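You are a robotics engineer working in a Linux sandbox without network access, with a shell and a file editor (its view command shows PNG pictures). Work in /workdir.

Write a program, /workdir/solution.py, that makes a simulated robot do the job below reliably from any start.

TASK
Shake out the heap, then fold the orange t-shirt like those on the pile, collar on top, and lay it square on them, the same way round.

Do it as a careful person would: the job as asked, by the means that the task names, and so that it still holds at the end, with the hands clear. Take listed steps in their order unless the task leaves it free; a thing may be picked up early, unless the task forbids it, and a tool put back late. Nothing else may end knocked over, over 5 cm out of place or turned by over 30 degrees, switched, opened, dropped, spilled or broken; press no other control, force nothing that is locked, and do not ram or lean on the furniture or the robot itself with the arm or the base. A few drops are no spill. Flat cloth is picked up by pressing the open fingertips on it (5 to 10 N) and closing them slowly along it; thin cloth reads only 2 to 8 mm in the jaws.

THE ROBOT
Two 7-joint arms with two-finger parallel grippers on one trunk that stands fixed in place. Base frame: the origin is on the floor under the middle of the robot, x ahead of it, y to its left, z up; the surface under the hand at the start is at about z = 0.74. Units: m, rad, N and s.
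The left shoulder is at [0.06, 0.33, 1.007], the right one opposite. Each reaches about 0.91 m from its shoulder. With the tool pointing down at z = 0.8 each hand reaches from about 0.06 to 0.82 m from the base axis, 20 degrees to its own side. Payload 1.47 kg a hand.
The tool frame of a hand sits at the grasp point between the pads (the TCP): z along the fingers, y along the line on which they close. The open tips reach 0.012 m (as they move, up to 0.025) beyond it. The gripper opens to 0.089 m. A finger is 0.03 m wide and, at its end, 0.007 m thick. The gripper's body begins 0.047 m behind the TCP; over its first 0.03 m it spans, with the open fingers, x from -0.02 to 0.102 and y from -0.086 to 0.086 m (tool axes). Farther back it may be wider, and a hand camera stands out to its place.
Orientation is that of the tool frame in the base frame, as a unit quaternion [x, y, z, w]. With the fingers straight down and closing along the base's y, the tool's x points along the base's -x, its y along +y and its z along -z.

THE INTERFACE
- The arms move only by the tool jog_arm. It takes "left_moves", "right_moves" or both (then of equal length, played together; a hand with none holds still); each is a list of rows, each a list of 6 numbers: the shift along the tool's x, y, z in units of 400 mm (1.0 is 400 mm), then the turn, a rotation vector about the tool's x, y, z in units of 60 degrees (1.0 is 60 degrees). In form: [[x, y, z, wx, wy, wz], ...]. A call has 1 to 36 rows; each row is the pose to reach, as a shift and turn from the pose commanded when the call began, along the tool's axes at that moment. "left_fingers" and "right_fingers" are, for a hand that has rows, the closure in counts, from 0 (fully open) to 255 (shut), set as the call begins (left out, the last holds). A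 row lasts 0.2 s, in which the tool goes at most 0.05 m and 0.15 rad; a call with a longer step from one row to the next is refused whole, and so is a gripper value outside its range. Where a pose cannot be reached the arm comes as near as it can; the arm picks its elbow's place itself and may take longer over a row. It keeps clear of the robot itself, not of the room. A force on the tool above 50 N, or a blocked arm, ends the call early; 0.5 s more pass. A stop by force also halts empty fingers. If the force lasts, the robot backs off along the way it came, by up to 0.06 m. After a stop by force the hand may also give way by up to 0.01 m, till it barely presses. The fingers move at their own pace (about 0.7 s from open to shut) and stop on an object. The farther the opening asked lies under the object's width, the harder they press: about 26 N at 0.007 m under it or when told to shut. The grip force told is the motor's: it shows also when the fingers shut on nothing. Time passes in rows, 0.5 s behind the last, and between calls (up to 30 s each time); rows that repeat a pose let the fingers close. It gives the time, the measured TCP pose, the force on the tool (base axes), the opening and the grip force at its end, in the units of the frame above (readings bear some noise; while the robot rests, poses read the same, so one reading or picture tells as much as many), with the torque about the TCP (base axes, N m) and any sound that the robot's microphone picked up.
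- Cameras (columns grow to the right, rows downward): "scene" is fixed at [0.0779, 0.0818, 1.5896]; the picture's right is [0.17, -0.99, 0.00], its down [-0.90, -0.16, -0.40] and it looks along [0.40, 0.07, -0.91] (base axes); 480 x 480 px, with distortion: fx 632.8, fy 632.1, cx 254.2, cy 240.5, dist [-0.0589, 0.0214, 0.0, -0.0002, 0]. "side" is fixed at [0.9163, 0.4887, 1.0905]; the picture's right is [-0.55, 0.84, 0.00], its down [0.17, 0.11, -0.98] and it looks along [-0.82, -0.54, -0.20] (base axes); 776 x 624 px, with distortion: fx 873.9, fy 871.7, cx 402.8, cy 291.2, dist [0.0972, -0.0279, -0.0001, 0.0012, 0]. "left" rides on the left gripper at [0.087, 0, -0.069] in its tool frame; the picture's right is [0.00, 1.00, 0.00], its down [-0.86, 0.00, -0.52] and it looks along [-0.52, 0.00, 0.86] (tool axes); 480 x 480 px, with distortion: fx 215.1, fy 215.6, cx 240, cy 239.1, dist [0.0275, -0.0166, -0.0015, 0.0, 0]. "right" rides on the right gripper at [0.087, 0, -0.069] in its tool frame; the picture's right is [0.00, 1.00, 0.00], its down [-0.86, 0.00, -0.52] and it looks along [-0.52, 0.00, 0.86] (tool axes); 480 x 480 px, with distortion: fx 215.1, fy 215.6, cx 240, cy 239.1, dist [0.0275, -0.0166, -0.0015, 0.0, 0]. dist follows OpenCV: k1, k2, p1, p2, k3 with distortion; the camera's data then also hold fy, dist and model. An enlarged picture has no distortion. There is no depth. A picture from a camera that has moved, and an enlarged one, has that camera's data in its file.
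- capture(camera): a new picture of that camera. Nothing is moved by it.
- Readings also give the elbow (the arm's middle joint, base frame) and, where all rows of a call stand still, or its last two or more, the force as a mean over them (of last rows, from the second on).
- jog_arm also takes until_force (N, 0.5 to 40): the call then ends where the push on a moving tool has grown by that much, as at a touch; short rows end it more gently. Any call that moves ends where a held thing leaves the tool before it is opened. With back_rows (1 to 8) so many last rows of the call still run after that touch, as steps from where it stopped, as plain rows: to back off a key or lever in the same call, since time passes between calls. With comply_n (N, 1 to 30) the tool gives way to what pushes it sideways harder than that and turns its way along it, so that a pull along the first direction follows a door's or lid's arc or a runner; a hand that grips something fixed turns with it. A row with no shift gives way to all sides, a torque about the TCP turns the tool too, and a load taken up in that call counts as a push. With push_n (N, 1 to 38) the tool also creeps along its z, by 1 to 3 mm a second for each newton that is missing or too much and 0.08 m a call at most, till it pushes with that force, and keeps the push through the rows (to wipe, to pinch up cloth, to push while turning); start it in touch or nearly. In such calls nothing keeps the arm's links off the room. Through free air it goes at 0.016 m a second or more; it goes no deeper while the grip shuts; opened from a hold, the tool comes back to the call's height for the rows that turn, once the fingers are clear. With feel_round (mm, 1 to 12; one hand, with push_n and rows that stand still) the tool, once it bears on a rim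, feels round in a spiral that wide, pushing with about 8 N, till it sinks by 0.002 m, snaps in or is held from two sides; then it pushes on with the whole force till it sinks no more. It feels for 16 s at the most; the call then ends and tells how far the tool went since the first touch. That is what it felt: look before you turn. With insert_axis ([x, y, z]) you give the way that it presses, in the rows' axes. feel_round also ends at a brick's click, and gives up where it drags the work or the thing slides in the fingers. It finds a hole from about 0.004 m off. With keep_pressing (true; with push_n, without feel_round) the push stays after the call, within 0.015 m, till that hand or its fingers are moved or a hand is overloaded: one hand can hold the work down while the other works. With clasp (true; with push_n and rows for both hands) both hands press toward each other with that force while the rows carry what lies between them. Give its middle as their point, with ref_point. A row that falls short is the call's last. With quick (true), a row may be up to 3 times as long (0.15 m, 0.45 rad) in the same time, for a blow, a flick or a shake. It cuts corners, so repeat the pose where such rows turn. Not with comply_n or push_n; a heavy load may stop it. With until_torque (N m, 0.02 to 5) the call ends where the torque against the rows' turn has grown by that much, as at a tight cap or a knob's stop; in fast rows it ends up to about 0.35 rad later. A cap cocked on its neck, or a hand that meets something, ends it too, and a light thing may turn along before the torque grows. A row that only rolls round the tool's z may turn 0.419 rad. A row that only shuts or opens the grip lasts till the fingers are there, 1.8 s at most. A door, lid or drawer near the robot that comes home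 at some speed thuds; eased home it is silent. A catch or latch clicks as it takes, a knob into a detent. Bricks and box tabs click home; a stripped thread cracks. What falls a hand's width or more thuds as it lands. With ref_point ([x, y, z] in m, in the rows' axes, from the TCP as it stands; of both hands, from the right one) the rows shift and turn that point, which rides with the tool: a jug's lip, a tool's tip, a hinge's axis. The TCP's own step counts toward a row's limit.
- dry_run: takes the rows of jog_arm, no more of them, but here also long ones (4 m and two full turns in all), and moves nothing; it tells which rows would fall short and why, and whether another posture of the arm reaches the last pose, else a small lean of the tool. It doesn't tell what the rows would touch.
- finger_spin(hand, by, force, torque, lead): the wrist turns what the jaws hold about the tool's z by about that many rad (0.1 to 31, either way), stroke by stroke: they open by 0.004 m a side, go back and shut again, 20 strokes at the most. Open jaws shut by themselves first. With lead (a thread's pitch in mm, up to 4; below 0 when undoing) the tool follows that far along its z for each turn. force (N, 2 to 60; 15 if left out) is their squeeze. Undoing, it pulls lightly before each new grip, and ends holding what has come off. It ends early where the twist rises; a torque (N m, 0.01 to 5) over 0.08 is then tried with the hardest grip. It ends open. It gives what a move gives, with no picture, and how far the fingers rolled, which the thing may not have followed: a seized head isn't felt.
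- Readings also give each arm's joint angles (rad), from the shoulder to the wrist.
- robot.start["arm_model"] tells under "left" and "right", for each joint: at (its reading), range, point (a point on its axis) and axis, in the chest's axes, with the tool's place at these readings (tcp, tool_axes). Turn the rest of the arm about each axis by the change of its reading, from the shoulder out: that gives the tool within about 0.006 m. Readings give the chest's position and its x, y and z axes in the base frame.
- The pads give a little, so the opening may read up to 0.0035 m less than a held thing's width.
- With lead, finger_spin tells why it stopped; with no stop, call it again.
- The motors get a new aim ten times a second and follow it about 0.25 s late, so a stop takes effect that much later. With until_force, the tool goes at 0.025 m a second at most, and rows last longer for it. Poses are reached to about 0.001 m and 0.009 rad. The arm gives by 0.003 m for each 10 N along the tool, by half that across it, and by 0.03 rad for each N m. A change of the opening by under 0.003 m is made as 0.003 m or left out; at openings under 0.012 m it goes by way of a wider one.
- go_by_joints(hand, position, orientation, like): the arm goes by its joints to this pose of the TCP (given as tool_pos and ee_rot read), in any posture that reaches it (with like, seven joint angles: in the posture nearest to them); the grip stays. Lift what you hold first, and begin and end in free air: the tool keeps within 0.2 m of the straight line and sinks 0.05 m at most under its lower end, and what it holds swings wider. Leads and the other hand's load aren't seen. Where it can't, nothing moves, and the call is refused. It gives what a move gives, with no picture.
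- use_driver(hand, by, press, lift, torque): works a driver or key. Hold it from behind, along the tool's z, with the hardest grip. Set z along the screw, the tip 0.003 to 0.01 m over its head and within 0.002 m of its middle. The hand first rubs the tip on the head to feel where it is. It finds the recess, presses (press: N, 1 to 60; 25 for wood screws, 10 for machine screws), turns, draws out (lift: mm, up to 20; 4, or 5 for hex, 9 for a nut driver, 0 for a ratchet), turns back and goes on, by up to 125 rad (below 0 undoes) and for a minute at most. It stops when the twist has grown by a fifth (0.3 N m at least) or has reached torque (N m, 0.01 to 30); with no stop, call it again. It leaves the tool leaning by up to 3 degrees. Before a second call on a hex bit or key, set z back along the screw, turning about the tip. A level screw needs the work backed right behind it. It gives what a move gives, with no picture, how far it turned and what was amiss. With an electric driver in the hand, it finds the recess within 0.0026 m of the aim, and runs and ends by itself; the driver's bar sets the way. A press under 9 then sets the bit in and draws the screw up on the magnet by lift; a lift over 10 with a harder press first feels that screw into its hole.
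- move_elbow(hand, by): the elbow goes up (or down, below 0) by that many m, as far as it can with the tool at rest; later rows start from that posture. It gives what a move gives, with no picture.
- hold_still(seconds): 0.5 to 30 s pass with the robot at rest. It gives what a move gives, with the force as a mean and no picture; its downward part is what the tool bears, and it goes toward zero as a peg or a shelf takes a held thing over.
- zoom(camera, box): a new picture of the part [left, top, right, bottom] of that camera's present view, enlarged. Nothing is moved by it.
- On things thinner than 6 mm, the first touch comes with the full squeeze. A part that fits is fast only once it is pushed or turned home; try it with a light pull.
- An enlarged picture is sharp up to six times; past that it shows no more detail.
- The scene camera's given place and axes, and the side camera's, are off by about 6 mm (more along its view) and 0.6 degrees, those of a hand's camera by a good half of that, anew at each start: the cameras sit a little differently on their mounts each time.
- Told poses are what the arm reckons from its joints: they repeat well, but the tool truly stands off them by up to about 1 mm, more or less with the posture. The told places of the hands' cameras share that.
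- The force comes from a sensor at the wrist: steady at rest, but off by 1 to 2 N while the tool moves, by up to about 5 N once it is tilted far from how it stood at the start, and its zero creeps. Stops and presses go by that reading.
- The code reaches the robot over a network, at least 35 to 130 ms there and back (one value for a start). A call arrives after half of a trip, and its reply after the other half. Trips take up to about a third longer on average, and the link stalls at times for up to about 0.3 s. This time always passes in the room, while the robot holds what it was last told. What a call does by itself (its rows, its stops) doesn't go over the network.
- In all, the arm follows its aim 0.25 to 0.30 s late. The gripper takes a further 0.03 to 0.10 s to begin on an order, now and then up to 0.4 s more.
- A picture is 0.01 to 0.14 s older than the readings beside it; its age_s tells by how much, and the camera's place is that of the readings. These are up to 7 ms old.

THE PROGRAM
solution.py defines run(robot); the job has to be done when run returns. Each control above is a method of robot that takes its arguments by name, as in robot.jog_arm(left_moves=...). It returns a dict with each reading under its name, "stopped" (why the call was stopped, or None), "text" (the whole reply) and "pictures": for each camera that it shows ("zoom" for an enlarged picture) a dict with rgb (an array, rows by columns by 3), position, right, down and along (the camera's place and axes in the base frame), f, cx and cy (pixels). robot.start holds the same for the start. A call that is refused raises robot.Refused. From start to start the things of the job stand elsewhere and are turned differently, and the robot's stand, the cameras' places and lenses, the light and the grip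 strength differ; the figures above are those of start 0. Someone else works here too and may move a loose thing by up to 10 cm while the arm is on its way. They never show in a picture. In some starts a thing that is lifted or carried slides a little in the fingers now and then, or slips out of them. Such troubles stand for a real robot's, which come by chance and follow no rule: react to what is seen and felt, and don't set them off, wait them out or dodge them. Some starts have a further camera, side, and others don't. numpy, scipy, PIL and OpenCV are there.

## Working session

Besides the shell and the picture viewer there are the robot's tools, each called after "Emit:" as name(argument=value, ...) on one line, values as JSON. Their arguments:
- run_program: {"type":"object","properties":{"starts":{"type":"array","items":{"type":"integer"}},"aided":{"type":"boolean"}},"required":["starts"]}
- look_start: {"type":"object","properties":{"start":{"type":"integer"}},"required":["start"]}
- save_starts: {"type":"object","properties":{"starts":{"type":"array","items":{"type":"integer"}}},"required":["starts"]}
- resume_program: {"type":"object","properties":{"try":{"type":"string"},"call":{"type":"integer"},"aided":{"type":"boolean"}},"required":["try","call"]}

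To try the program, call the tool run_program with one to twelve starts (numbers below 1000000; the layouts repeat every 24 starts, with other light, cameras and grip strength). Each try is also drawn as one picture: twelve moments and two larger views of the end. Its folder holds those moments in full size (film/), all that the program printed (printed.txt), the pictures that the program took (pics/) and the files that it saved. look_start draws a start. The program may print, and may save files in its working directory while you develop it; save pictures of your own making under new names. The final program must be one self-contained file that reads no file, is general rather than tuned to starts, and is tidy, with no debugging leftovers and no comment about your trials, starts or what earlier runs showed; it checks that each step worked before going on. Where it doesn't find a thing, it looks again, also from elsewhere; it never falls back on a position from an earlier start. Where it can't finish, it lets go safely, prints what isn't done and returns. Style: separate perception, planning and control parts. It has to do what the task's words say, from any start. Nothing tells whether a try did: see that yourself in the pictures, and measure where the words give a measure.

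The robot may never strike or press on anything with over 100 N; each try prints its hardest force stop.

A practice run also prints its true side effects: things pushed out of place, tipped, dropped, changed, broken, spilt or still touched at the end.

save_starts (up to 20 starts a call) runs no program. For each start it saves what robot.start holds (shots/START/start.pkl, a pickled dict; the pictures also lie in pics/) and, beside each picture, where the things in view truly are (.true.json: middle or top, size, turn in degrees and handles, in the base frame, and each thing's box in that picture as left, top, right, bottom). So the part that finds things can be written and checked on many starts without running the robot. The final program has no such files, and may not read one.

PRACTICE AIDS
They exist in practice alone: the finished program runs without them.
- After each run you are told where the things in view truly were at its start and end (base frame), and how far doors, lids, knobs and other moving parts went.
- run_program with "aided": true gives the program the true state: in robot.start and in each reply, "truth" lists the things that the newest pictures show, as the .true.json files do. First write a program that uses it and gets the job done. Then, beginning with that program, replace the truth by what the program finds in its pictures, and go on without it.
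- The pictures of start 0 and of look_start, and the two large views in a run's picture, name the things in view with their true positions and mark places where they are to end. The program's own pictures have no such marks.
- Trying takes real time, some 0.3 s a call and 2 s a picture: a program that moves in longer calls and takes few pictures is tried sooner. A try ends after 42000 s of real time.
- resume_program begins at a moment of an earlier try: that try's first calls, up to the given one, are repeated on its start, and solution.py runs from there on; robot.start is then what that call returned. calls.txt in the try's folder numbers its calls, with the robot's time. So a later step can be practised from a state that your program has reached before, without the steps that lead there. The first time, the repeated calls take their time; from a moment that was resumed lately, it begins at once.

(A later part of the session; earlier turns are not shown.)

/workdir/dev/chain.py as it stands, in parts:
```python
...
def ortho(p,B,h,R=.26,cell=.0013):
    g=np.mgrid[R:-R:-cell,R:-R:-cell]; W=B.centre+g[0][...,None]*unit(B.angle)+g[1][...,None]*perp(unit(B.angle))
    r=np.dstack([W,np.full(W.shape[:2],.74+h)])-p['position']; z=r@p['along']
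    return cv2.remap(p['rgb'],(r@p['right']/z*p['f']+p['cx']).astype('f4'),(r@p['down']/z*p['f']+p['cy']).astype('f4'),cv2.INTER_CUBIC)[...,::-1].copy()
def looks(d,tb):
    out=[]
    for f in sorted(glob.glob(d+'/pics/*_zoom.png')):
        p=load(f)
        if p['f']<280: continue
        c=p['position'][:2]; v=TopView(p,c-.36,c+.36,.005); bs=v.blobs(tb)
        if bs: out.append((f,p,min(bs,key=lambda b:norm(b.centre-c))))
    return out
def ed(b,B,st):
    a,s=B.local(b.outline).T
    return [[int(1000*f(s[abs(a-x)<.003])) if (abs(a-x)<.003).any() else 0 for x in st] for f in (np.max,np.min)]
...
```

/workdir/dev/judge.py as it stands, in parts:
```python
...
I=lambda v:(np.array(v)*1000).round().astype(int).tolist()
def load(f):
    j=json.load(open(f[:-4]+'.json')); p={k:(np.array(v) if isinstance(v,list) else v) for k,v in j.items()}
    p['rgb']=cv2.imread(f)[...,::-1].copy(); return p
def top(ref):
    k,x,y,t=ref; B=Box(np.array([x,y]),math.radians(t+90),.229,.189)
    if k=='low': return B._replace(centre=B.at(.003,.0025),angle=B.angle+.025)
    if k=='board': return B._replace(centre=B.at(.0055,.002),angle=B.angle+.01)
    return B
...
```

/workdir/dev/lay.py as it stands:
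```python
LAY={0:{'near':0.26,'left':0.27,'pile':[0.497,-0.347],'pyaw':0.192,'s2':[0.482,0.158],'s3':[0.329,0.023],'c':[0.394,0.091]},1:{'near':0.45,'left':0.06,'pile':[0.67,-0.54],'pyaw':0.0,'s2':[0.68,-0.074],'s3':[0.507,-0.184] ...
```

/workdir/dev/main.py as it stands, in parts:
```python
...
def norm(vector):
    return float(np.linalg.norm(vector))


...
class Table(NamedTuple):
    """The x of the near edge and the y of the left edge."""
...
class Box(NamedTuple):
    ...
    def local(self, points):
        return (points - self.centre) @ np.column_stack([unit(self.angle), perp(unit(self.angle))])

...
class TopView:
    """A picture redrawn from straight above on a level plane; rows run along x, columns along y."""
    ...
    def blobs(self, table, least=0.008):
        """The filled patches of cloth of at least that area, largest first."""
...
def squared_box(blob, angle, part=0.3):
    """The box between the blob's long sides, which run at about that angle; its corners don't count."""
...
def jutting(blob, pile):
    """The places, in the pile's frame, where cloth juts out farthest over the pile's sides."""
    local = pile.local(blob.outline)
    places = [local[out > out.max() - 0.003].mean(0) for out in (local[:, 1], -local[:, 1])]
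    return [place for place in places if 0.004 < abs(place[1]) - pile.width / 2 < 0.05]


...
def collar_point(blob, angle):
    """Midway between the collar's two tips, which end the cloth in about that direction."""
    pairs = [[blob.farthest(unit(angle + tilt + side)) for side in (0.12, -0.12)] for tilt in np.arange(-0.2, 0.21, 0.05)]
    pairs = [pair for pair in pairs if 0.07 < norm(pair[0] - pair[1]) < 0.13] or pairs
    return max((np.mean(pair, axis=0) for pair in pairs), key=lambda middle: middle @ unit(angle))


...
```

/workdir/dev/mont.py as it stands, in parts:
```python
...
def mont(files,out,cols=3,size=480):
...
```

View /workdir/runs/029_start120003/film.png

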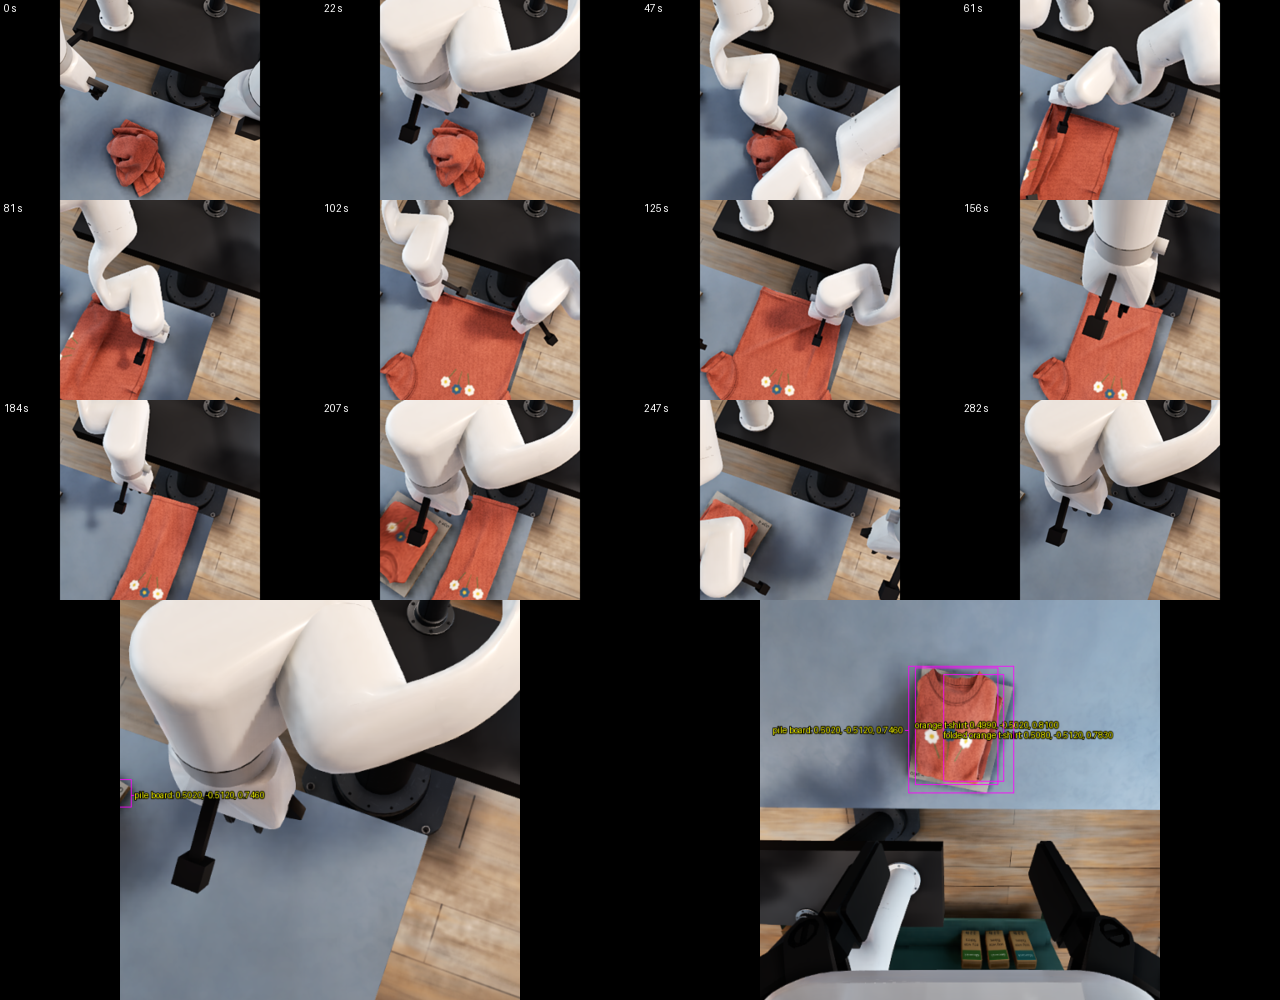

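```bash
cd /workdir; cat dev/sq.py; cat dev/chain2.py; for d in runs/029_start*; do echo $d $(ls $d/pics/*zoom.png | xargs -n1 basename | cut -c1-3 | tr '\n' ' '); done
```

```text
"""before/after of side pushes: python3 dev/sq.py dirs"""
import sys,glob,pickle
sys.path.insert(0,'/workdir/dev')
from chain import *
ims=[]
for d in sys.argv[1:]:
    n=int(d.split('start')[1].split('_')[0]); L=LAY[n%24]; tb=Table(L['near'],L['left'])
    for f in sorted(glob.glob(d+'/v*.pkl')):
        p,t=pickle.load(open(f,'rb')); P=max([x for x in t if x['name'].startswith(('folded','pile'))],key=lambda x:x['centre'][2]); s=[x for x in t if x['name']=='orange t-shirt'][0]
        B=top(('top' if P['centre'][2]>.775 else 'low' if P['centre'][2]>.755 else 'board',*P['centre'][:2],P['yaw'])); c=B.centre
        b=min(TopView(p,c-.33,c+.33,.068).blobs(tb),key=lambda b:norm(b.centre-c)); loc=B.local(b.outline)
        print(d[5:],f[-7:-4],I(np.ptp(loc,axis=0)),ed(b,B,(-.09,-.03,.02,.05,.075)),'neck',I(B.local(np.array(s['neck'][:2]))),'hem',[I(B.local(np.array(q[:2]))) for q in s['own_corners'][:2]],'z',round(s['top_z']*1000-793),P['centre'][:2])
        ims.append(ortho(p,B,.068,.15,.001))
    ims+=[f for f in [d+'/sideview_right.jpg'] if glob.glob(f)]
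mont(ims,'/workdir/view/m.png',4,300)
import sys,glob,importlib,pickle
sys.path.insert(0,'/workdir/dev')
from chain import *
def flower(p,b,h):
    v=TopView(p,b.centre-.3,b.centre+.3,h); r,g,bl=v.rgb.transpose(2,0,1)
    m=cv2.fillPoly(np.zeros(r.shape,'u1'),[((b.outline-v.low)/v.cell)[:,::-1].round().astype('i4')],1)>0
    m=ndimage.binary_erosion(m,iterations=15)&(bl>r+10)
    return np.array([v.x[m].mean(),v.y[m].mean()]) if m.sum()>30 else np.array([np.nan]*2)
rows=[]
for run in sys.argv[1].split(','):
    T=importlib.import_module('truth'+run).T
    for n,(ref,neck) in T.items():
        d=f'/workdir/runs/{run}_start{n}'; L=LAY[n%24]; tb=Table(L['near'],L['left']); B=top(ref); c=B.centre
        ls=looks(d,tb); k=[i for i,(f,p,b) in enumerate(ls) if squared_box(b,0).length>.37 and folded_strip(b,.165)][0]
        pp=ls[1][1]; c0=ls[1][2].centre; pb=min(TopView(pp,c0-.33,c0+.33,.045).blobs(tb),key=lambda b:norm(b.centre-c0)); P=folded_box(pb)
        body=flat_shirt(ls[k-2][2]); b0=ls[k-2][2]
        site=plan_site(tb,P if n%24!=19 else pile_aside(P,tb)); drag=max(site.strip - body.centre[1] - 0.028, min(FIRST_DRAG, tb.left - body.centre[1] - 0.13))
        b1=ls[k-1][2]; E=folded_side(b1,1,0.); c1=-E.local(collar_point(b1,E.angle))[1]
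        a,s=E.local(b1.outline).T; rest=[-s[abs(a-x)<.003].min() for x in (-.17,-.05)]
        f,p,b=ls[k]; S=folded_strip(b,.165); e=ed(b,S,(0,.16)); col=I(S.local(collar_point(b,S.angle))[1])
        pe=ls[-1][1]; fb=min(TopView(pe,c-.33,c+.33,.068).blobs(tb),key=lambda b:norm(b.centre-c)); g=ed(fb,B,(-.09,.03,.07)); cf=I(B.local(collar_point(fb,B.angle))[1])
        r=[n,*I([P.width,drag,body.local(collar_point(b0,body.angle))[1],c1,*rest]),e[0][0]-e[1][0],e[0][1]-col,col-e[1][1],g[0][0]-g[1][0],max(g[0][1:])-cf,cf-min(g[1][1:]),I(np.ptp(B.local(fb.outline)[:,1])),int(100*squareness(pb)),int(100*squareness(fb))]
        rows.append(r)
names='n pileW drag col0 left1 restHem restMid stripW sL sR spine fL fR W pfill fill'.split()
print(*(f'{x:>7}' for x in names))
for r in rows: print(*(f'{x:7d}' for x in r))
A=np.array(rows,float); print(*(f'{x:7.1f}' for x in A.mean(0))); print(*(f'{x:7.1f}' for x in A.std(0)))
C=np.corrcoef(A.T)
for k in (4,7,11,12,13): print(f'{names[k]:>7}',*(f'{x:7.2f}' for x in C[k,1:]))
pickle.dump((names,A),open('/tmp/ch.pkl','wb'))
runs/029_start120000 004 005 010 013 018 021 036 038 064 067 089 091 113 117 123 125 137 146 155 161 166
runs/029_start120001 004 005 011 014 016 019 034 036 058 061 081 084 105 108 114 117 129 139 148 158 163
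runs/029_start120002 004 005 013 017 020 023 040 042 064 066 089 091 111 115 121 123 134 140 146 152
runs/029_start120003 004 005 010 014 018 021 037 040 061 064 086 088 109 114 120 122 133 139 145 150 156
runs/029_start120006 004 005 013 016 018 021 037 039 062 064 085 088 110 114 120 122 134 140
runs/029_start120008 004 005 012 016 019 022 037 039 060 062 084 087 108 113 119 121 134 140
runs/029_start120010 004 005 013 015 018 021 037 039 059 062 084 087 106 110 116 118 130 136
runs/029_start120011 004 005 012 014 017 020 035 037 059 062 082 085 109 112 118 121 131 141 146 152
runs/029_start120013 004 005 012 016 019 023 040 042 064 067 087 090 110 114 120 122 133 138
runs/029_start120019 004 005 010 013 015 017 024 034 037 039 055 057 080 082 102 104 124 128 133 136 146 152 157 163 169
runs/029_start120021 004 005 013 016 018 021 036 038 061 063 084 086 107 111 117 119 131 137
runs/029_start120022 004 005 012 014 017 020 035 038 061 064 084 087 109 111 117 119 131 137 144
```

```bash
cd /workdir; cat dev/chain.py | head -40; cat > dev/nud.py <<'E'
"""python3 dev/nud.py RUN starts..: pile before the lay, each look of the squaring, in the measured pile's frame"""
import sys,glob,importlib
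sys.path.insert(0,'/workdir/dev')
from chain import *
run=sys.argv[1]; T=importlib.import_module('truth'+run).T; ims=[]
for n in [int(a) for a in sys.argv[2:]] or T:
    d=f'/workdir/runs/{run}_start{n}'; L=LAY[n%24]; tb=Table(L['near'],L['left']); B=top(T[n][0])
    fs=sorted(glob.glob(d+'/pics/*_zoom.png')); ps=[load(f) for f in fs]
    def aim(p):
        k=(.79-p['position'][2])/p['along'][2]; return p['position'][:2]+k*p['along'][:2]
    def blob(p,h):
        c=p['position'][:2]; return min(TopView(p,c-.33,c+.33,h).blobs(tb),key=lambda b:norm(b.centre-c))
    strips=[i for i,p in enumerate(ps) if i>6 and p['position'][2]>1.15 and squared_box(blob(p,.005),0).length>.37]
    rest=[i for i in range(strips[-1]+1,len(ps)) if ps[i]['position'][2]>1.15]
    low=[i for i in range(strips[-1]+1,len(ps)) if ps[i]['position'][2]<1.15][0]
    before=[i for i in rest if i<low][-1]; P=squared_box(blob(ps[before],.045),B.angle)
    row=[ortho(ps[before],P,.045,.15,.001)]
    print(n,'pile',I(P.centre),round(math.degrees(P.angle)),I([P.length,P.width]))
    for i in [i for i in rest if i>low]:
        b=blob(ps[i],.068)
        if norm(b.centre-P.centre)>.04: continue
        print('   ',fs[i][-12:-9],ed(b,P,(-.09,-.03,.02,.05,.075)),'col',I(P.local(collar_point(b,P.angle))),'jut',[I(q) for q in jutting(b,P)])
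        row.append(ortho(ps[i],P,.068,.15,.001))
    if len(row)>2: ims+=(row+[np.zeros_like(row[0])]*5)[:5]
mont(ims,'/workdir/view/m.png',5,300)
E
python3 dev/nud.py 029 2>&1 | tail -60
```

```text
"""strip vs final widths in unaided runs"""
import sys,glob,importlib
sys.path.insert(0,'/workdir/dev')
from judge import *
def ortho(p,B,h,R=.26,cell=.0013):
    g=np.mgrid[R:-R:-cell,R:-R:-cell]; W=B.centre+g[0][...,None]*unit(B.angle)+g[1][...,None]*perp(unit(B.angle))
    r=np.dstack([W,np.full(W.shape[:2],.74+h)])-p['position']; z=r@p['along']
    return cv2.remap(p['rgb'],(r@p['right']/z*p['f']+p['cx']).astype('f4'),(r@p['down']/z*p['f']+p['cy']).astype('f4'),cv2.INTER_CUBIC)[...,::-1].copy()
def looks(d,tb):
    out=[]
    for f in sorted(glob.glob(d+'/pics/*_zoom.png')):
        p=load(f)
        if p['f']<280: continue
        c=p['position'][:2]; v=TopView(p,c-.36,c+.36,.005); bs=v.blobs(tb)
        if bs: out.append((f,p,min(bs,key=lambda b:norm(b.centre-c))))
    return out
def ed(b,B,st):
    a,s=B.local(b.outline).T
    return [[int(1000*f(s[abs(a-x)<.003])) if (abs(a-x)<.003).any() else 0 for x in st] for f in (np.max,np.min)]
if __name__=='__main__':
  rows={}
  for run in sys.argv[1].split(','):
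    T=importlib.import_module('truth'+run).T
    for n,(ref,neck) in T.items():
        d=f'/workdir/runs/{run}_start{n}'; L=LAY[n%24]; tb=Table(L['near'],L['left']); B=top(ref); c=B.centre
        ls=looks(d,tb); k=[i for i,(f,p,b) in enumerate(ls) if squared_box(b,0).length>.37 and folded_strip(b,.165)]
        k=k[0]; f,p,b=ls[k]; S=folded_strip(b,.165); e=ed(b,S,(-.19,-.1,0,.1,.16))
        pe=ls[-1][1]; fb=min(TopView(pe,c-.33,c+.33,.068).blobs(tb),key=lambda b:norm(b.centre-c)); g=ed(fb,B,(-.09,-.03,.03,.07))
        ln=[round(norm(reaching(h,across(S,h,-.006,0.),level=True)[4:]@unit(S.angle)),2) for h in HANDS]
        print(n,L['near'],'at',I(S.centre),'ang',round(S.angle,2),'len',I(S.length),'w',I(S.width),'L',e[0],'R',e[1],'col',I(S.local(collar_point(b,S.angle))[1]),'lean',ln,'| end',[l-r for l,r in zip(*g)],'flare',g[0][3]-g[0][0],g[1][0]-g[1][3])
        rows[n]=[ortho(ls[j][1],S,.005) for j in (k-2,k-1,k)]+[ortho(pe,B,.068)]
  pick=[int(x) for x in sys.argv[2:]]
  if pick: mont([im for n in pick for im in rows[n]],'/workdir/view/m.png',8,240)
120000 pile [484, -291] 14 [222, 179]
    137 [[86, 94, 100, 104, 103], [-84, -94, -99, -97, -96]] col [109, -17] jut [[56, 103], [31, -98]]
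    146 [[87, 93, 89, 90, 96], [-84, -94, -94, -93, -94]] col [111, -16] jut [[63, 95], [26, -94]]
    155 [[87, 93, 88, 90, 96], [-83, -93, -93, -92, -94]] col [111, -16] jut [[54, 95]]
    161 [[86, 91, 87, 89, 95], [-85, -95, -95, -94, -95]] col [110, -17] jut [[52, 94], [22, -95]]
120001 pile [618, -280] 9 [224, 179]
    129 [[88, 89, 97, 98, 98], [-85, -91, -101, -107, -99]] col [111, 5] jut [[53, 98], [49, -106]]
    139 [[88, 88, 94, 93, 95], [-85, -91, -96, -97, -95]] col [111, 6] jut [[45, 94], [37, -97]]
    148 [[89, 89, 93, 92, 95], [-84, -90, -95, -96, -95]] col [112, 6] jut [[55, 94], [41, -96]]
    158 [[88, 88, 93, 92, 93], [-85, -90, -95, -96, -95]] col [112, 6] jut [[41, -96]]
120002 pile [571, -249] -10 [217, 176]
    134 [[79, 84, 91, 95, 97], [-80, -83, -87, -90, -92]] col [113, -4] jut [[60, 96]]
    140 [[79, 83, 86, 86, 89], [-80, -83, -87, -91, -93]] col [112, -4] jut [[62, -92]]
    146 [[79, 84, 86, 86, 88], [-80, -83, -86, -89, -89]] col [112, -3] jut []
120003 pile [523, -255] -10 [222, 181]
    133 [[79, 90, 97, 98, 96], [-82, -86, -88, -87, -87]] col [116, 17] jut [[44, 98]]
    139 [[79, 89, 93, 94, 96], [-82, -86, -88, -87, -88]] col [116, 17] jut [[48, 95]]
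    145 [[79, 90, 94, 94, 96], [-82, -86, -88, -87, -88]] col [117, 18] jut [[51, 95]]
    150 [[78, 89, 93, 94, 96], [-81, -86, -88, -87, -88]] col [117, 18] jut [[58, 95]]
120006 pile [553, -255] -1 [218, 177]
    134 [[81, 86, 92, 92, 92], [-79, -83, -89, -89, -84]] col [110, 10] jut []
120008 pile [484, -315] 17 [219, 177]
    134 [[78, 83, 87, 86, 85], [-79, -83, -85, -85, -85]] col [108, 0] jut []
120010 pile [509, -304] 15 [221, 178]
    130 [[80, 88, 91, 92, 92], [-78, -83, -85, -85, -85]] col [109, 15] jut []
120011 pile [633, -250] -1 [227, 186]
    131 [[88, 90, 97, 99, 99], [-86, -93, -98, -99, -94]] col [110, 4] jut [[59, 99], [30, -99]]
    141 [[88, 90, 94, 94, 95], [-85, -92, -97, -97, -94]] col [111, 3] jut [[42, -97]]
    146 [[88, 90, 94, 94, 95], [-86, -92, -95, -95, -93]] col [110, 3] jut []
120013 pile [548, -262] -5 [220, 178]
    133 [[82, 83, 86, 86, 85], [-80, -84, -86, -85, -86]] col [114, 2] jut []
120019 pile [602, -220] 10 [222, 180]
    146 [[78, 83, 85, 85, 86], [-83, -87, -96, -101, -105]] col [117, -11] jut [[74, -105]]
    152 [[79, 83, 86, 86, 86], [-84, -87, -95, -97, -99]] col [118, -11] jut [[71, -99]]
    157 [[79, 83, 85, 85, 86], [-84, -87, -96, -97, -99]] col [118, -11] jut [[68, -99]]
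    163 [[79, 84, 86, 86, 86], [-83, -86, -94, -96, -97]] col [118, -10] jut [[72, -97]]
120021 pile [509, -328] 8 [217, 175]
    131 [[79, 82, 88, 90, 89], [-78, -85, -88, -87, -83]] col [104, -3] jut []
120022 pile [566, -273] 3 [222, 179]
    131 [[81, 89, 94, 94, 95], [-79, -84, -86, -89, -88]] col [111, 4] jut [[45, 94]]
    137 [[81, 88, 90, 91, 94], [-79, -84, -85, -89, -88]] col [111, 4] jut []
```

View /workdir/view/m.png

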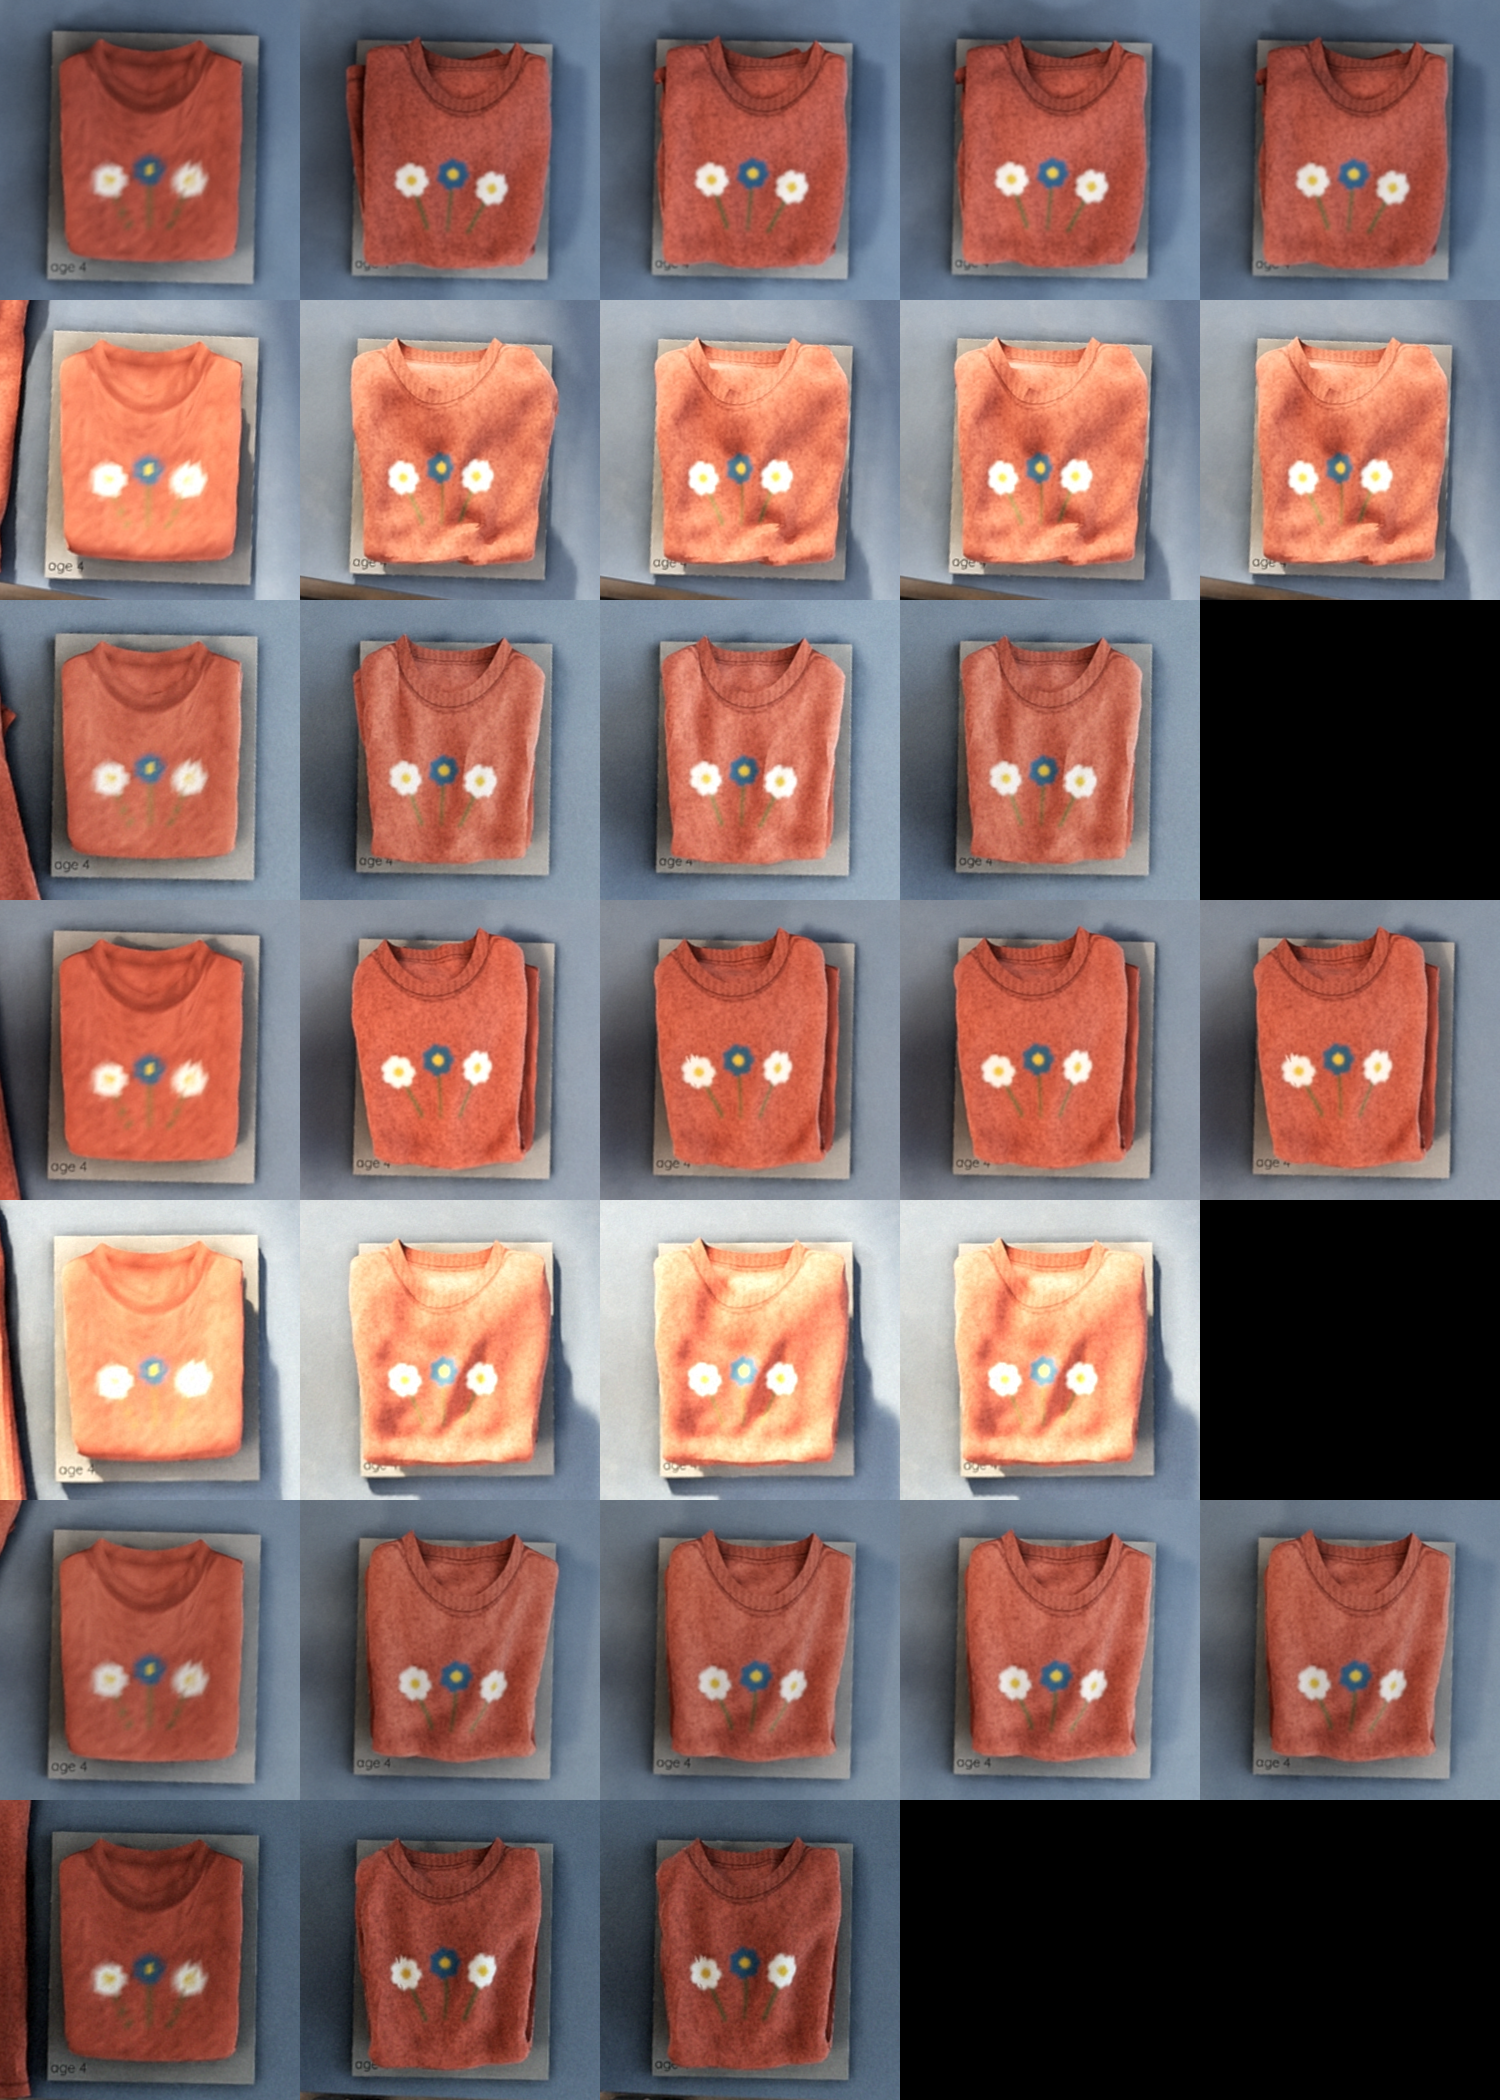

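```bash
cd /workdir; cmp solution.py dev/main_029.py && echo same
```

```text
same
```

Emit:
run_program(starts=[120004,120005,120007,120009,120012,120014,120015,120016,120017,120018,120020,120023], aided=false)

```text
start 120004: the program ran to its end; ended at 262 s after 119 calls; force stops 0; side effects: none; picture: runs/030_start120004/film.png
truly, at the start (base frame, m): orange t-shirt middle [0.378, -0.086, 0.772], its own corners (two of the hem, then the upper outer ends) [[0.394, -0.164, 0.741], [0.376, -0.094, 0.741], [0.469, -0.023, 0.741], [0.31, -0.152, 0.741]], the middle of its top edge [0.388, 0.0, 0.745], 20% lying open; folded orange t-shirt middle [0.415, -0.535, 0.783], turned -74.0 degrees; folded orange t-shirt middle [0.413, -0.539, 0.762], turned -76.0 degrees
truly, at the end (base frame, m): orange t-shirt middle [0.404, -0.524, 0.809], its own corners (two of the hem, then the upper outer ends) [[0.475, -0.439, 0.795], [0.509, -0.54, 0.802], [0.411, -0.474, 0.807], [0.465, -0.561, 0.815]], the middle of its top edge [0.51, -0.488, 0.797], 25% lying open; folded orange t-shirt middle [0.416, -0.525, 0.783], turned -72.0 degrees; pile board middle [0.411, -0.53, 0.746], turned -72.0 degrees
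The shirt lies folded on the pile.

start 120005: the program ran to its end; ended at 270 s after 123 calls; force stops 0; side effects: none; picture: runs/030_start120005/film.png
truly, at the start (base frame, m): orange t-shirt middle [0.634, 0.09, 0.772], its own corners (two of the hem, then the upper outer ends) [[0.654, 0.013, 0.741], [0.632, 0.083, 0.741], [0.722, 0.157, 0.741], [0.569, 0.022, 0.741]], the middle of its top edge [0.641, 0.177, 0.745], 21% lying open
truly, at the end (base frame, m): orange t-shirt middle [0.612, -0.441, 0.808], its own corners (two of the hem, then the upper outer ends) [[0.686, -0.385, 0.811], [0.723, -0.477, 0.801], [0.661, -0.408, 0.813], [0.642, -0.456, 0.804]], the middle of its top edge [0.719, -0.425, 0.803], 26% lying open; folded orange t-shirt middle [0.624, -0.435, 0.783], turned -79.0 degrees; folded orange t-shirt middle [0.622, -0.438, 0.762], turned -81.0 degrees; pile board middle [0.619, -0.437, 0.746], turned -80.0 degrees
The shirt lies folded on the pile.

start 120007: the program ran to its end; ended at 237 s after 111 calls; force stops 0; side effects: none; picture: runs/030_start120007/film.png
truly, at the start (base frame, m): orange t-shirt middle [0.434, -0.052, 0.772], its own corners (two of the hem, then the upper outer ends) [[0.406, -0.126, 0.741], [0.428, -0.056, 0.741], [0.544, -0.047, 0.741], [0.341, -0.07, 0.741]], the middle of its top edge [0.488, 0.016, 0.745], 20% lying open; folded orange t-shirt middle [0.435, -0.423, 0.783], turned -100.0 degrees; folded orange t-shirt middle [0.432, -0.425, 0.762], turned -101.0 degrees; pile board middle [0.429, -0.424, 0.746], turned -100.0 degrees
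truly, at the end (base frame, m): orange t-shirt middle [0.428, -0.412, 0.807], its own corners (two of the hem, then the upper outer ends) [[0.532, -0.375, 0.795], [0.514, -0.474, 0.799], [0.47, -0.379, 0.809], [0.469, -0.442, 0.801]], the middle of its top edge [0.539, -0.432, 0.795], 27% lying open; folded orange t-shirt middle [0.439, -0.414, 0.783], turned -97.0 degrees; folded orange t-shirt middle [0.436, -0.417, 0.762], turned -99.0 degrees; pile board middle [0.433, -0.416, 0.746], turned -98.0 degrees
The shirt lies folded on the pile.

start 120009: the program ran to its end; ended at 248 s after 108 calls; force stops 0; side effects: none; picture: runs/030_start120009/film.png
truly, at the start (base frame, m): orange t-shirt middle [0.424, 0.049, 0.772], its own corners (two of the hem, then the upper outer ends) [[0.441, -0.028, 0.741], [0.422, 0.042, 0.741], [0.514, 0.113, 0.741], [0.357, -0.016, 0.741]], the middle of its top edge [0.434, 0.136, 0.745], 21% lying open; folded orange t-shirt middle [0.494, -0.485, 0.783], turned -93.0 degrees; folded orange t-shirt middle [0.492, -0.488, 0.762], turned -94.0 degrees; pile board middle [0.489, -0.487, 0.746], turned -93.0 degrees
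truly, at the end (base frame, m): orange t-shirt middle [0.49, -0.474, 0.808], its own corners (two of the hem, then the upper outer ends) [[0.576, -0.437, 0.815], [0.576, -0.496, 0.815], [0.534, -0.432, 0.816], [0.548, -0.529, 0.809]], the middle of its top edge [0.598, -0.475, 0.796], 25% lying open; folded orange t-shirt middle [0.498, -0.477, 0.783], turned -90.0 degrees; pile board middle [0.493, -0.479, 0.746], turned -91.0 degrees
The shirt lies folded on the pile.

start 120012: the program ran to its end; ended at 238 s after 112 calls; force stops 0; side effects: none; picture: runs/030_start120012/film.png
truly, at the start (base frame, m): orange t-shirt middle [0.547, -0.048, 0.772], its own corners (two of the hem, then the upper outer ends) [[0.539, -0.127, 0.741], [0.543, -0.054, 0.741], [0.652, -0.015, 0.741], [0.463, -0.09, 0.741]], the middle of its top edge [0.583, 0.031, 0.745], 20% lying open; folded orange t-shirt middle [0.524, -0.505, 0.783], turned -117.0 degrees; folded orange t-shirt middle [0.521, -0.507, 0.762], turned -118.0 degrees; pile board middle [0.518, -0.505, 0.746], turned -118.0 degrees
truly, at the end (base frame, m): orange t-shirt middle [0.518, -0.485, 0.81], its own corners (two of the hem, then the upper outer ends) [[0.625, -0.499, 0.797], [0.586, -0.532, 0.802], [0.577, -0.482, 0.819], [0.545, -0.55, 0.803]], the middle of its top edge [0.613, -0.538, 0.796], 25% lying open; folded orange t-shirt middle [0.524, -0.494, 0.783], turned -117.0 degrees; folded orange t-shirt middle [0.52, -0.495, 0.762], turned -118.0 degrees; pile board middle [0.517, -0.493, 0.746], turned -117.0 degrees
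The shirt lies folded on the pile.

start 120014: the program ran to its end; ended at 240 s after 116 calls; force stops 0; side effects: none; picture: runs/030_start120014/film.png
truly, at the start (base frame, m): orange t-shirt middle [0.463, -0.087, 0.772], its own corners (two of the hem, then the upper outer ends) [[0.448, -0.165, 0.741], [0.458, -0.093, 0.741], [0.57, -0.062, 0.741], [0.375, -0.122, 0.741]], the middle of its top edge [0.504, -0.011, 0.745], 21% lying open; folded orange t-shirt middle [0.509, -0.467, 0.783], turned -107.0 degrees; folded orange t-shirt middle [0.505, -0.469, 0.762], turned -108.0 degrees; pile board middle [0.503, -0.468, 0.746], turned -108.0 degrees
truly, at the end (base frame, m): orange t-shirt middle [0.503, -0.451, 0.81], its own corners (two of the hem, then the upper outer ends) [[0.607, -0.439, 0.809], [0.577, -0.498, 0.807], [0.556, -0.439, 0.809], [0.551, -0.462, 0.798]], the middle of its top edge [0.605, -0.493, 0.795], 25% lying open; folded orange t-shirt middle [0.511, -0.456, 0.783], turned -105.0 degrees; folded orange t-shirt middle [0.508, -0.458, 0.762], turned -107.0 degrees; pile board middle [0.505, -0.457, 0.746], turned -106.0 degrees
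The shirt lies folded on the pile.

start 120015: the program ran to its end; ended at 547 s after 301 calls; force stops 0; side effects: tee board was pushed out of place; picture: runs/030_start120015/film.png
truly, at the start (base frame, m): orange t-shirt middle [0.617, 0.073, 0.772], its own corners (two of the hem, then the upper outer ends) [[0.647, -0.001, 0.741], [0.616, 0.065, 0.741], [0.695, 0.151, 0.741], [0.562, -0.004, 0.741]], the middle of its top edge [0.612, 0.159, 0.745], 21% lying open
truly, at the end (base frame, m): orange t-shirt middle [0.617, 0.073, 0.772], its own corners (two of the hem, then the upper outer ends) [[0.647, -0.001, 0.741], [0.616, 0.065, 0.741], [0.695, 0.151, 0.741], [0.562, -0.004, 0.741]], the middle of its top edge [0.612, 0.159, 0.745], 21% lying open; folded orange t-shirt middle [0.655, -0.872, 0.783], turned -62.0 degrees; folded orange t-shirt middle [0.654, -0.876, 0.762], turned -63.0 degrees; pile board middle [0.652, -0.877, 0.746], turned -63.0 degrees
A step did not work: an arm could not reach
A step did not work: an arm could not reach
A step did not work: an arm could not reach
A step did not work: an arm could not reach
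A step did not work: an arm could not reach
A step did not work: an arm could not reach
A step did not work: an arm could not reach
A step did not work: an arm could not reach
A step did not work: an arm could not reach
A step did not work: an arm could not reach
A step did not work: an arm could not reach
A step did not work: an arm could not reach
A step did not work: an arm could not reach
A step did not work: an arm could not reach
A step did not work: an arm could not reach
A step did not work: an arm could not reach
A step did not work: an arm could not reach
A step did not work: an arm could not reach
A step did not work: an arm could not reach
A step did not work: an arm could not reach
A step did not work: an arm could not reach
A step did not work: an arm could not reach
A step did not work: an arm could not reach
A step did not work: an arm could not reach
A step did not work: an arm could not reach
A step did not work: an arm could not reach
A step did not work: an arm could not reach
A step did not work: an arm could not reach
A step did not work: an arm could not reach
A step did not work: an arm could not reach
A step did not work: an arm could not reach
A step did not work: an arm could not reach
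A step did not work: an arm could not reach
A step did not work: an arm could not reach
A step did not work: an arm could not reach
A step did not work: an arm could not reach
Not done: the shirt is not shaken out, folded or laid on the pile; the pile is not back in its place

start 120016: the program ran to its end; ended at 240 s after 112 calls; force stops 0; side effects: none; picture: runs/030_start120016/film.png
truly, at the start (base frame, m): orange t-shirt middle [0.475, 0.053, 0.772], its own corners (two of the hem, then the upper outer ends) [[0.483, -0.026, 0.741], [0.471, 0.046, 0.741], [0.571, 0.106, 0.741], [0.4, -0.006, 0.741]], the middle of its top edge [0.494, 0.137, 0.745], 21% lying open; folded orange t-shirt middle [0.497, -0.404, 0.783], turned -75.0 degrees; folded orange t-shirt middle [0.496, -0.408, 0.762], turned -76.0 degrees; pile board middle [0.493, -0.408, 0.746], turned -76.0 degrees
truly, at the end (base frame, m): orange t-shirt middle [0.489, -0.395, 0.81], its own corners (two of the hem, then the upper outer ends) [[0.567, -0.339, 0.803], [0.588, -0.404, 0.812], [0.526, -0.371, 0.82], [0.541, -0.417, 0.804]], the middle of its top edge [0.594, -0.366, 0.797], 26% lying open; folded orange t-shirt middle [0.497, -0.396, 0.783], turned -73.0 degrees; folded orange t-shirt middle [0.495, -0.4, 0.762], turned -75.0 degrees; pile board middle [0.492, -0.4, 0.746], turned -74.0 degrees
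The shirt lies folded on the pile.

start 120017: the program ran to its end; ended at 289 s after 122 calls; force stops 0; side effects: none; picture: runs/030_start120017/film.png
truly, at the start (base frame, m): orange t-shirt middle [0.45, -0.111, 0.772], its own corners (two of the hem, then the upper outer ends) [[0.47, -0.188, 0.741], [0.448, -0.118, 0.741], [0.538, -0.044, 0.741], [0.385, -0.179, 0.741]], the middle of its top edge [0.457, -0.024, 0.745], 21% lying open
truly, at the end (base frame, m): orange t-shirt middle [0.484, -0.573, 0.808], its own corners (two of the hem, then the upper outer ends) [[0.584, -0.548, 0.802], [0.585, -0.629, 0.8], [0.529, -0.543, 0.823], [0.521, -0.592, 0.804]], the middle of its top edge [0.583, -0.574, 0.795], 25% lying open; folded orange t-shirt middle [0.493, -0.575, 0.783], turned -95.0 degrees; folded orange t-shirt middle [0.49, -0.577, 0.762], turned -96.0 degrees; pile board middle [0.487, -0.577, 0.746], turned -95.0 degrees
The shirt lies folded on the pile.

start 120018: the program ran to its end; ended at 258 s after 116 calls; force stops 0; side effects: none; picture: runs/030_start120018/film.png
truly, at the start (base frame, m): orange t-shirt middle [0.406, -0.127, 0.772], its own corners (two of the hem, then the upper outer ends) [[0.41, -0.206, 0.741], [0.402, -0.134, 0.741], [0.504, -0.077, 0.741], [0.329, -0.182, 0.741]], the middle of its top edge [0.428, -0.043, 0.745], 21% lying open; folded orange t-shirt middle [0.534, -0.53, 0.783], turned -71.0 degrees; folded orange t-shirt middle [0.532, -0.534, 0.762], turned -72.0 degrees
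truly, at the end (base frame, m): orange t-shirt middle [0.521, -0.526, 0.811], its own corners (two of the hem, then the upper outer ends) [[0.607, -0.479, 0.798], [0.6, -0.528, 0.802], [0.548, -0.467, 0.814], [0.566, -0.519, 0.806]], the middle of its top edge [0.628, -0.485, 0.795], 26% lying open; folded orange t-shirt middle [0.532, -0.521, 0.783], turned -69.0 degrees; folded orange t-shirt middle [0.531, -0.525, 0.762], turned -71.0 degrees; pile board middle [0.528, -0.526, 0.746], turned -70.0 degrees
The shirt lies folded on the pile.

start 120020: the program ran to its end; ended at 252 s after 110 calls; force stops 0; side effects: none; picture: runs/030_start120020/film.png
truly, at the start (base frame, m): orange t-shirt middle [0.396, -0.129, 0.772], its own corners (two of the hem, then the upper outer ends) [[0.385, -0.208, 0.741], [0.392, -0.135, 0.741], [0.503, -0.1, 0.741], [0.31, -0.168, 0.741]], the middle of its top edge [0.435, -0.052, 0.745], 20% lying open; folded orange t-shirt middle [0.435, -0.588, 0.783], turned -74.0 degrees
truly, at the end (base frame, m): orange t-shirt middle [0.422, -0.58, 0.81], its own corners (two of the hem, then the upper outer ends) [[0.502, -0.528, 0.802], [0.508, -0.565, 0.808], [0.448, -0.525, 0.821], [0.473, -0.615, 0.81]], the middle of its top edge [0.524, -0.545, 0.795], 25% lying open; folded orange t-shirt middle [0.432, -0.579, 0.783], turned -73.0 degrees; folded orange t-shirt middle [0.43, -0.582, 0.762], turned -74.0 degrees; pile board middle [0.427, -0.582, 0.746], turned -73.0 degrees
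The shirt lies folded on the pile.

start 120023: the program ran to its end; ended at 234 s after 110 calls; force stops 0; side effects: none; picture: runs/030_start120023/film.png
truly, at the start (base frame, m): orange t-shirt middle [0.379, -0.111, 0.772], its own corners (two of the hem, then the upper outer ends) [[0.403, -0.187, 0.741], [0.377, -0.119, 0.741], [0.463, -0.039, 0.741], [0.318, -0.184, 0.741]], the middle of its top edge [0.381, -0.025, 0.745], 21% lying open; folded orange t-shirt middle [0.567, -0.474, 0.783], turned -84.0 degrees; folded orange t-shirt middle [0.564, -0.477, 0.762], turned -85.0 degrees; pile board middle [0.562, -0.477, 0.746], turned -84.0 degrees
truly, at the end (base frame, m): orange t-shirt middle [0.554, -0.467, 0.809], its own corners (two of the hem, then the upper outer ends) [[0.649, -0.4, 0.804], [0.657, -0.493, 0.798], [0.575, -0.412, 0.815], [0.593, -0.476, 0.798]], the middle of its top edge [0.662, -0.443, 0.797], 25% lying open; folded orange t-shirt middle [0.568, -0.467, 0.783], turned -82.0 degrees; folded orange t-shirt middle [0.566, -0.47, 0.762], turned -83.0 degrees; pile board middle [0.563, -0.47, 0.746], turned -82.0 degrees
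The shirt lies folded on the pile.
```

```bash
cd /workdir; cat > dev/truth030.py <<'E'
T={120004:(('top',.416,-.525,-72),(.51,-.488)),120005:(('top',.624,-.435,-79),(.719,-.425)),120007:(('top',.439,-.414,-97),(.539,-.432)),
120009:(('top',.498,-.477,-90),(.598,-.475)),120012:(('top',.524,-.494,-117),(.613,-.538)),120014:(('top',.511,-.456,-105),(.605,-.493)),
120016:(('top',.497,-.396,-73),(.594,-.366)),120017:(('top',.493,-.575,-95),(.583,-.574)),120018:(('top',.532,-.521,-69),(.628,-.485)),
120020:(('top',.432,-.579,-73),(.524,-.545)),120023:(('top',.568,-.467,-82),(.662,-.443))}
E
python3 dev/judge.py 030; head -60 runs/030_start120015/calls.txt | tr '\n' ';'; ls runs/030_start120015/pics | grep png | head -30 | tr '\n' ' '; python3 -c "
import sys; sys.path.insert(0,'dev')
from lay import LAY; print(LAY[15])"
```

```text
120004 size [239, 183] ends [-122, 117] sides [97, -85] L [80, 87, 94, 97] R [-81, -84, -84, -84] neck [101, 6] turn 3.4 fill 0.87
120005 size [228, 191] ends [-113, 115] sides [97, -94] L [86, 88, 95, 95] R [-84, -90, -93, -94] neck [95, -8] turn 1.0 fill 0.89
120007 size [226, 183] ends [-124, 102] sides [94, -89] L [81, 86, 91, 93] R [-78, -86, -86, -87] neck [101, -6] turn 1.7 fill 0.89
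120009 size [227, 178] ends [-119, 108] sides [92, -86] L [78, 82, 89, 92] R [-80, -83, -84, -84] neck [100, 2] turn 2.5 fill 0.89
120012 size [230, 184] ends [-119, 111] sides [92, -92] L [78, 86, 91, 91] R [-86, -88, -90, -91] neck [99, 1] turn 1.4 fill 0.89
120014 size [229, 180] ends [-118, 111] sides [90, -90] L [80, 87, 88, 88] R [-80, -83, -89, -86] neck [100, -11] turn -0.0 fill 0.88
120016 size [229, 185] ends [-116, 113] sides [97, -88] L [82, 88, 95, 96] R [-78, -81, -83, -85] neck [102, 0] turn 1.4 fill 0.88
120017 size [225, 184] ends [-116, 109] sides [93, -91] L [81, 89, 91, 90] R [-85, -90, -87, -88] neck [90, 9] turn 2.0 fill 0.89
120018 size [226, 175] ends [-115, 111] sides [91, -84] L [86, 88, 91, 89] R [-76, -79, -83, -82] neck [103, -1] turn -0.2 fill 0.9
120020 size [230, 182] ends [-118, 111] sides [95, -87] L [80, 87, 92, 95] R [-78, -81, -81, -84] neck [98, 6] turn 1.4 fill 0.87
120023 size [231, 177] ends [-118, 113] sides [91, -86] L [78, 84, 87, 90] R [-80, -81, -85, -83] neck [96, 11] turn 0.9 fill 0.9
1 0.8 s jog_arm;2 6.3 s jog_arm;3 6.3 s zoom;4 6.4 s zoom;5 9.7 s jog_arm;6 13.8 s jog_arm;7 17.6 s jog_arm;8 17.7 s zoom;9 22.1 s jog_arm;10 22.1 s zoom;11 26.3 s jog_arm;12 26.3 s zoom;13 30.5 s jog_arm;14 30.5 s zoom;15 35.3 s jog_arm;16 40.1 s jog_arm;17 42.3 s jog_arm;18 47.4 s jog_arm;19 47.5 s zoom;20 52.3 s jog_arm;21 52.3 s zoom;22 53.4 s jog_arm;23 54.5 s jog_arm;24 60.2 s jog_arm;25 62.0 s jog_arm;26 67.2 s jog_arm;27 70.5 s go_by_joints;28 72.2 s go_by_joints;29 72.2 s zoom;30 76.5 s jog_arm;31 76.6 s zoom;32 77.6 s jog_arm;33 79.4 s jog_arm;34 83.8 s jog_arm;35 84.8 s jog_arm;36 85.8 s jog_arm;37 85.8 s zoom;38 90.3 s jog_arm;39 90.3 s zoom;40 91.4 s jog_arm;41 92.0 s jog_arm;42 96.6 s jog_arm;43 98.6 s jog_arm;44 99.6 s jog_arm;45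 99.7 s zoom;46 104.0 s jog_arm;47 104.1 s zoom;48 105.1 s jog_arm;49 106.3 s jog_arm;50 110.7 s jog_arm;51 111.7 s jog_arm;52 112.7 s jog_arm;53 112.8 s zoom;54 117.3 s jog_arm;55 117.4 s zoom;56 118.4 s jog_arm;57 119.1 s jog_arm;58 124.0 s jog_arm;59 125.0 s jog_arm;60 126.0 s jog_arm;000_left.png 000_right.png 000_scene.png 000_side.png 004_zoom.png 005_zoom.png 010_zoom.png 013_zoom.png 015_zoom.png 018_zoom.png 025_zoom.png 027_zoom.png 038_zoom.png 041_zoom.png 049_zoom.png 052_zoom.png 059_zoom.png 062_zoom.png 069_zoom.png 072_zoom.png 079_zoom.png 081_zoom.png 089_zoom.png 091_zoom.png 098_zoom.png 101_zoom.png 108_zoom.png 110_zoom.png 117_zoom.png 119_zoom.png {'near': 0.4, 'left': 0.21, 'pile': [0.62, -0.39], 'pyaw': 0.0, 's2': [0.695, 0.151], 's3': [0.562, -0.004], 'c': [0.617, 0.073]}
```

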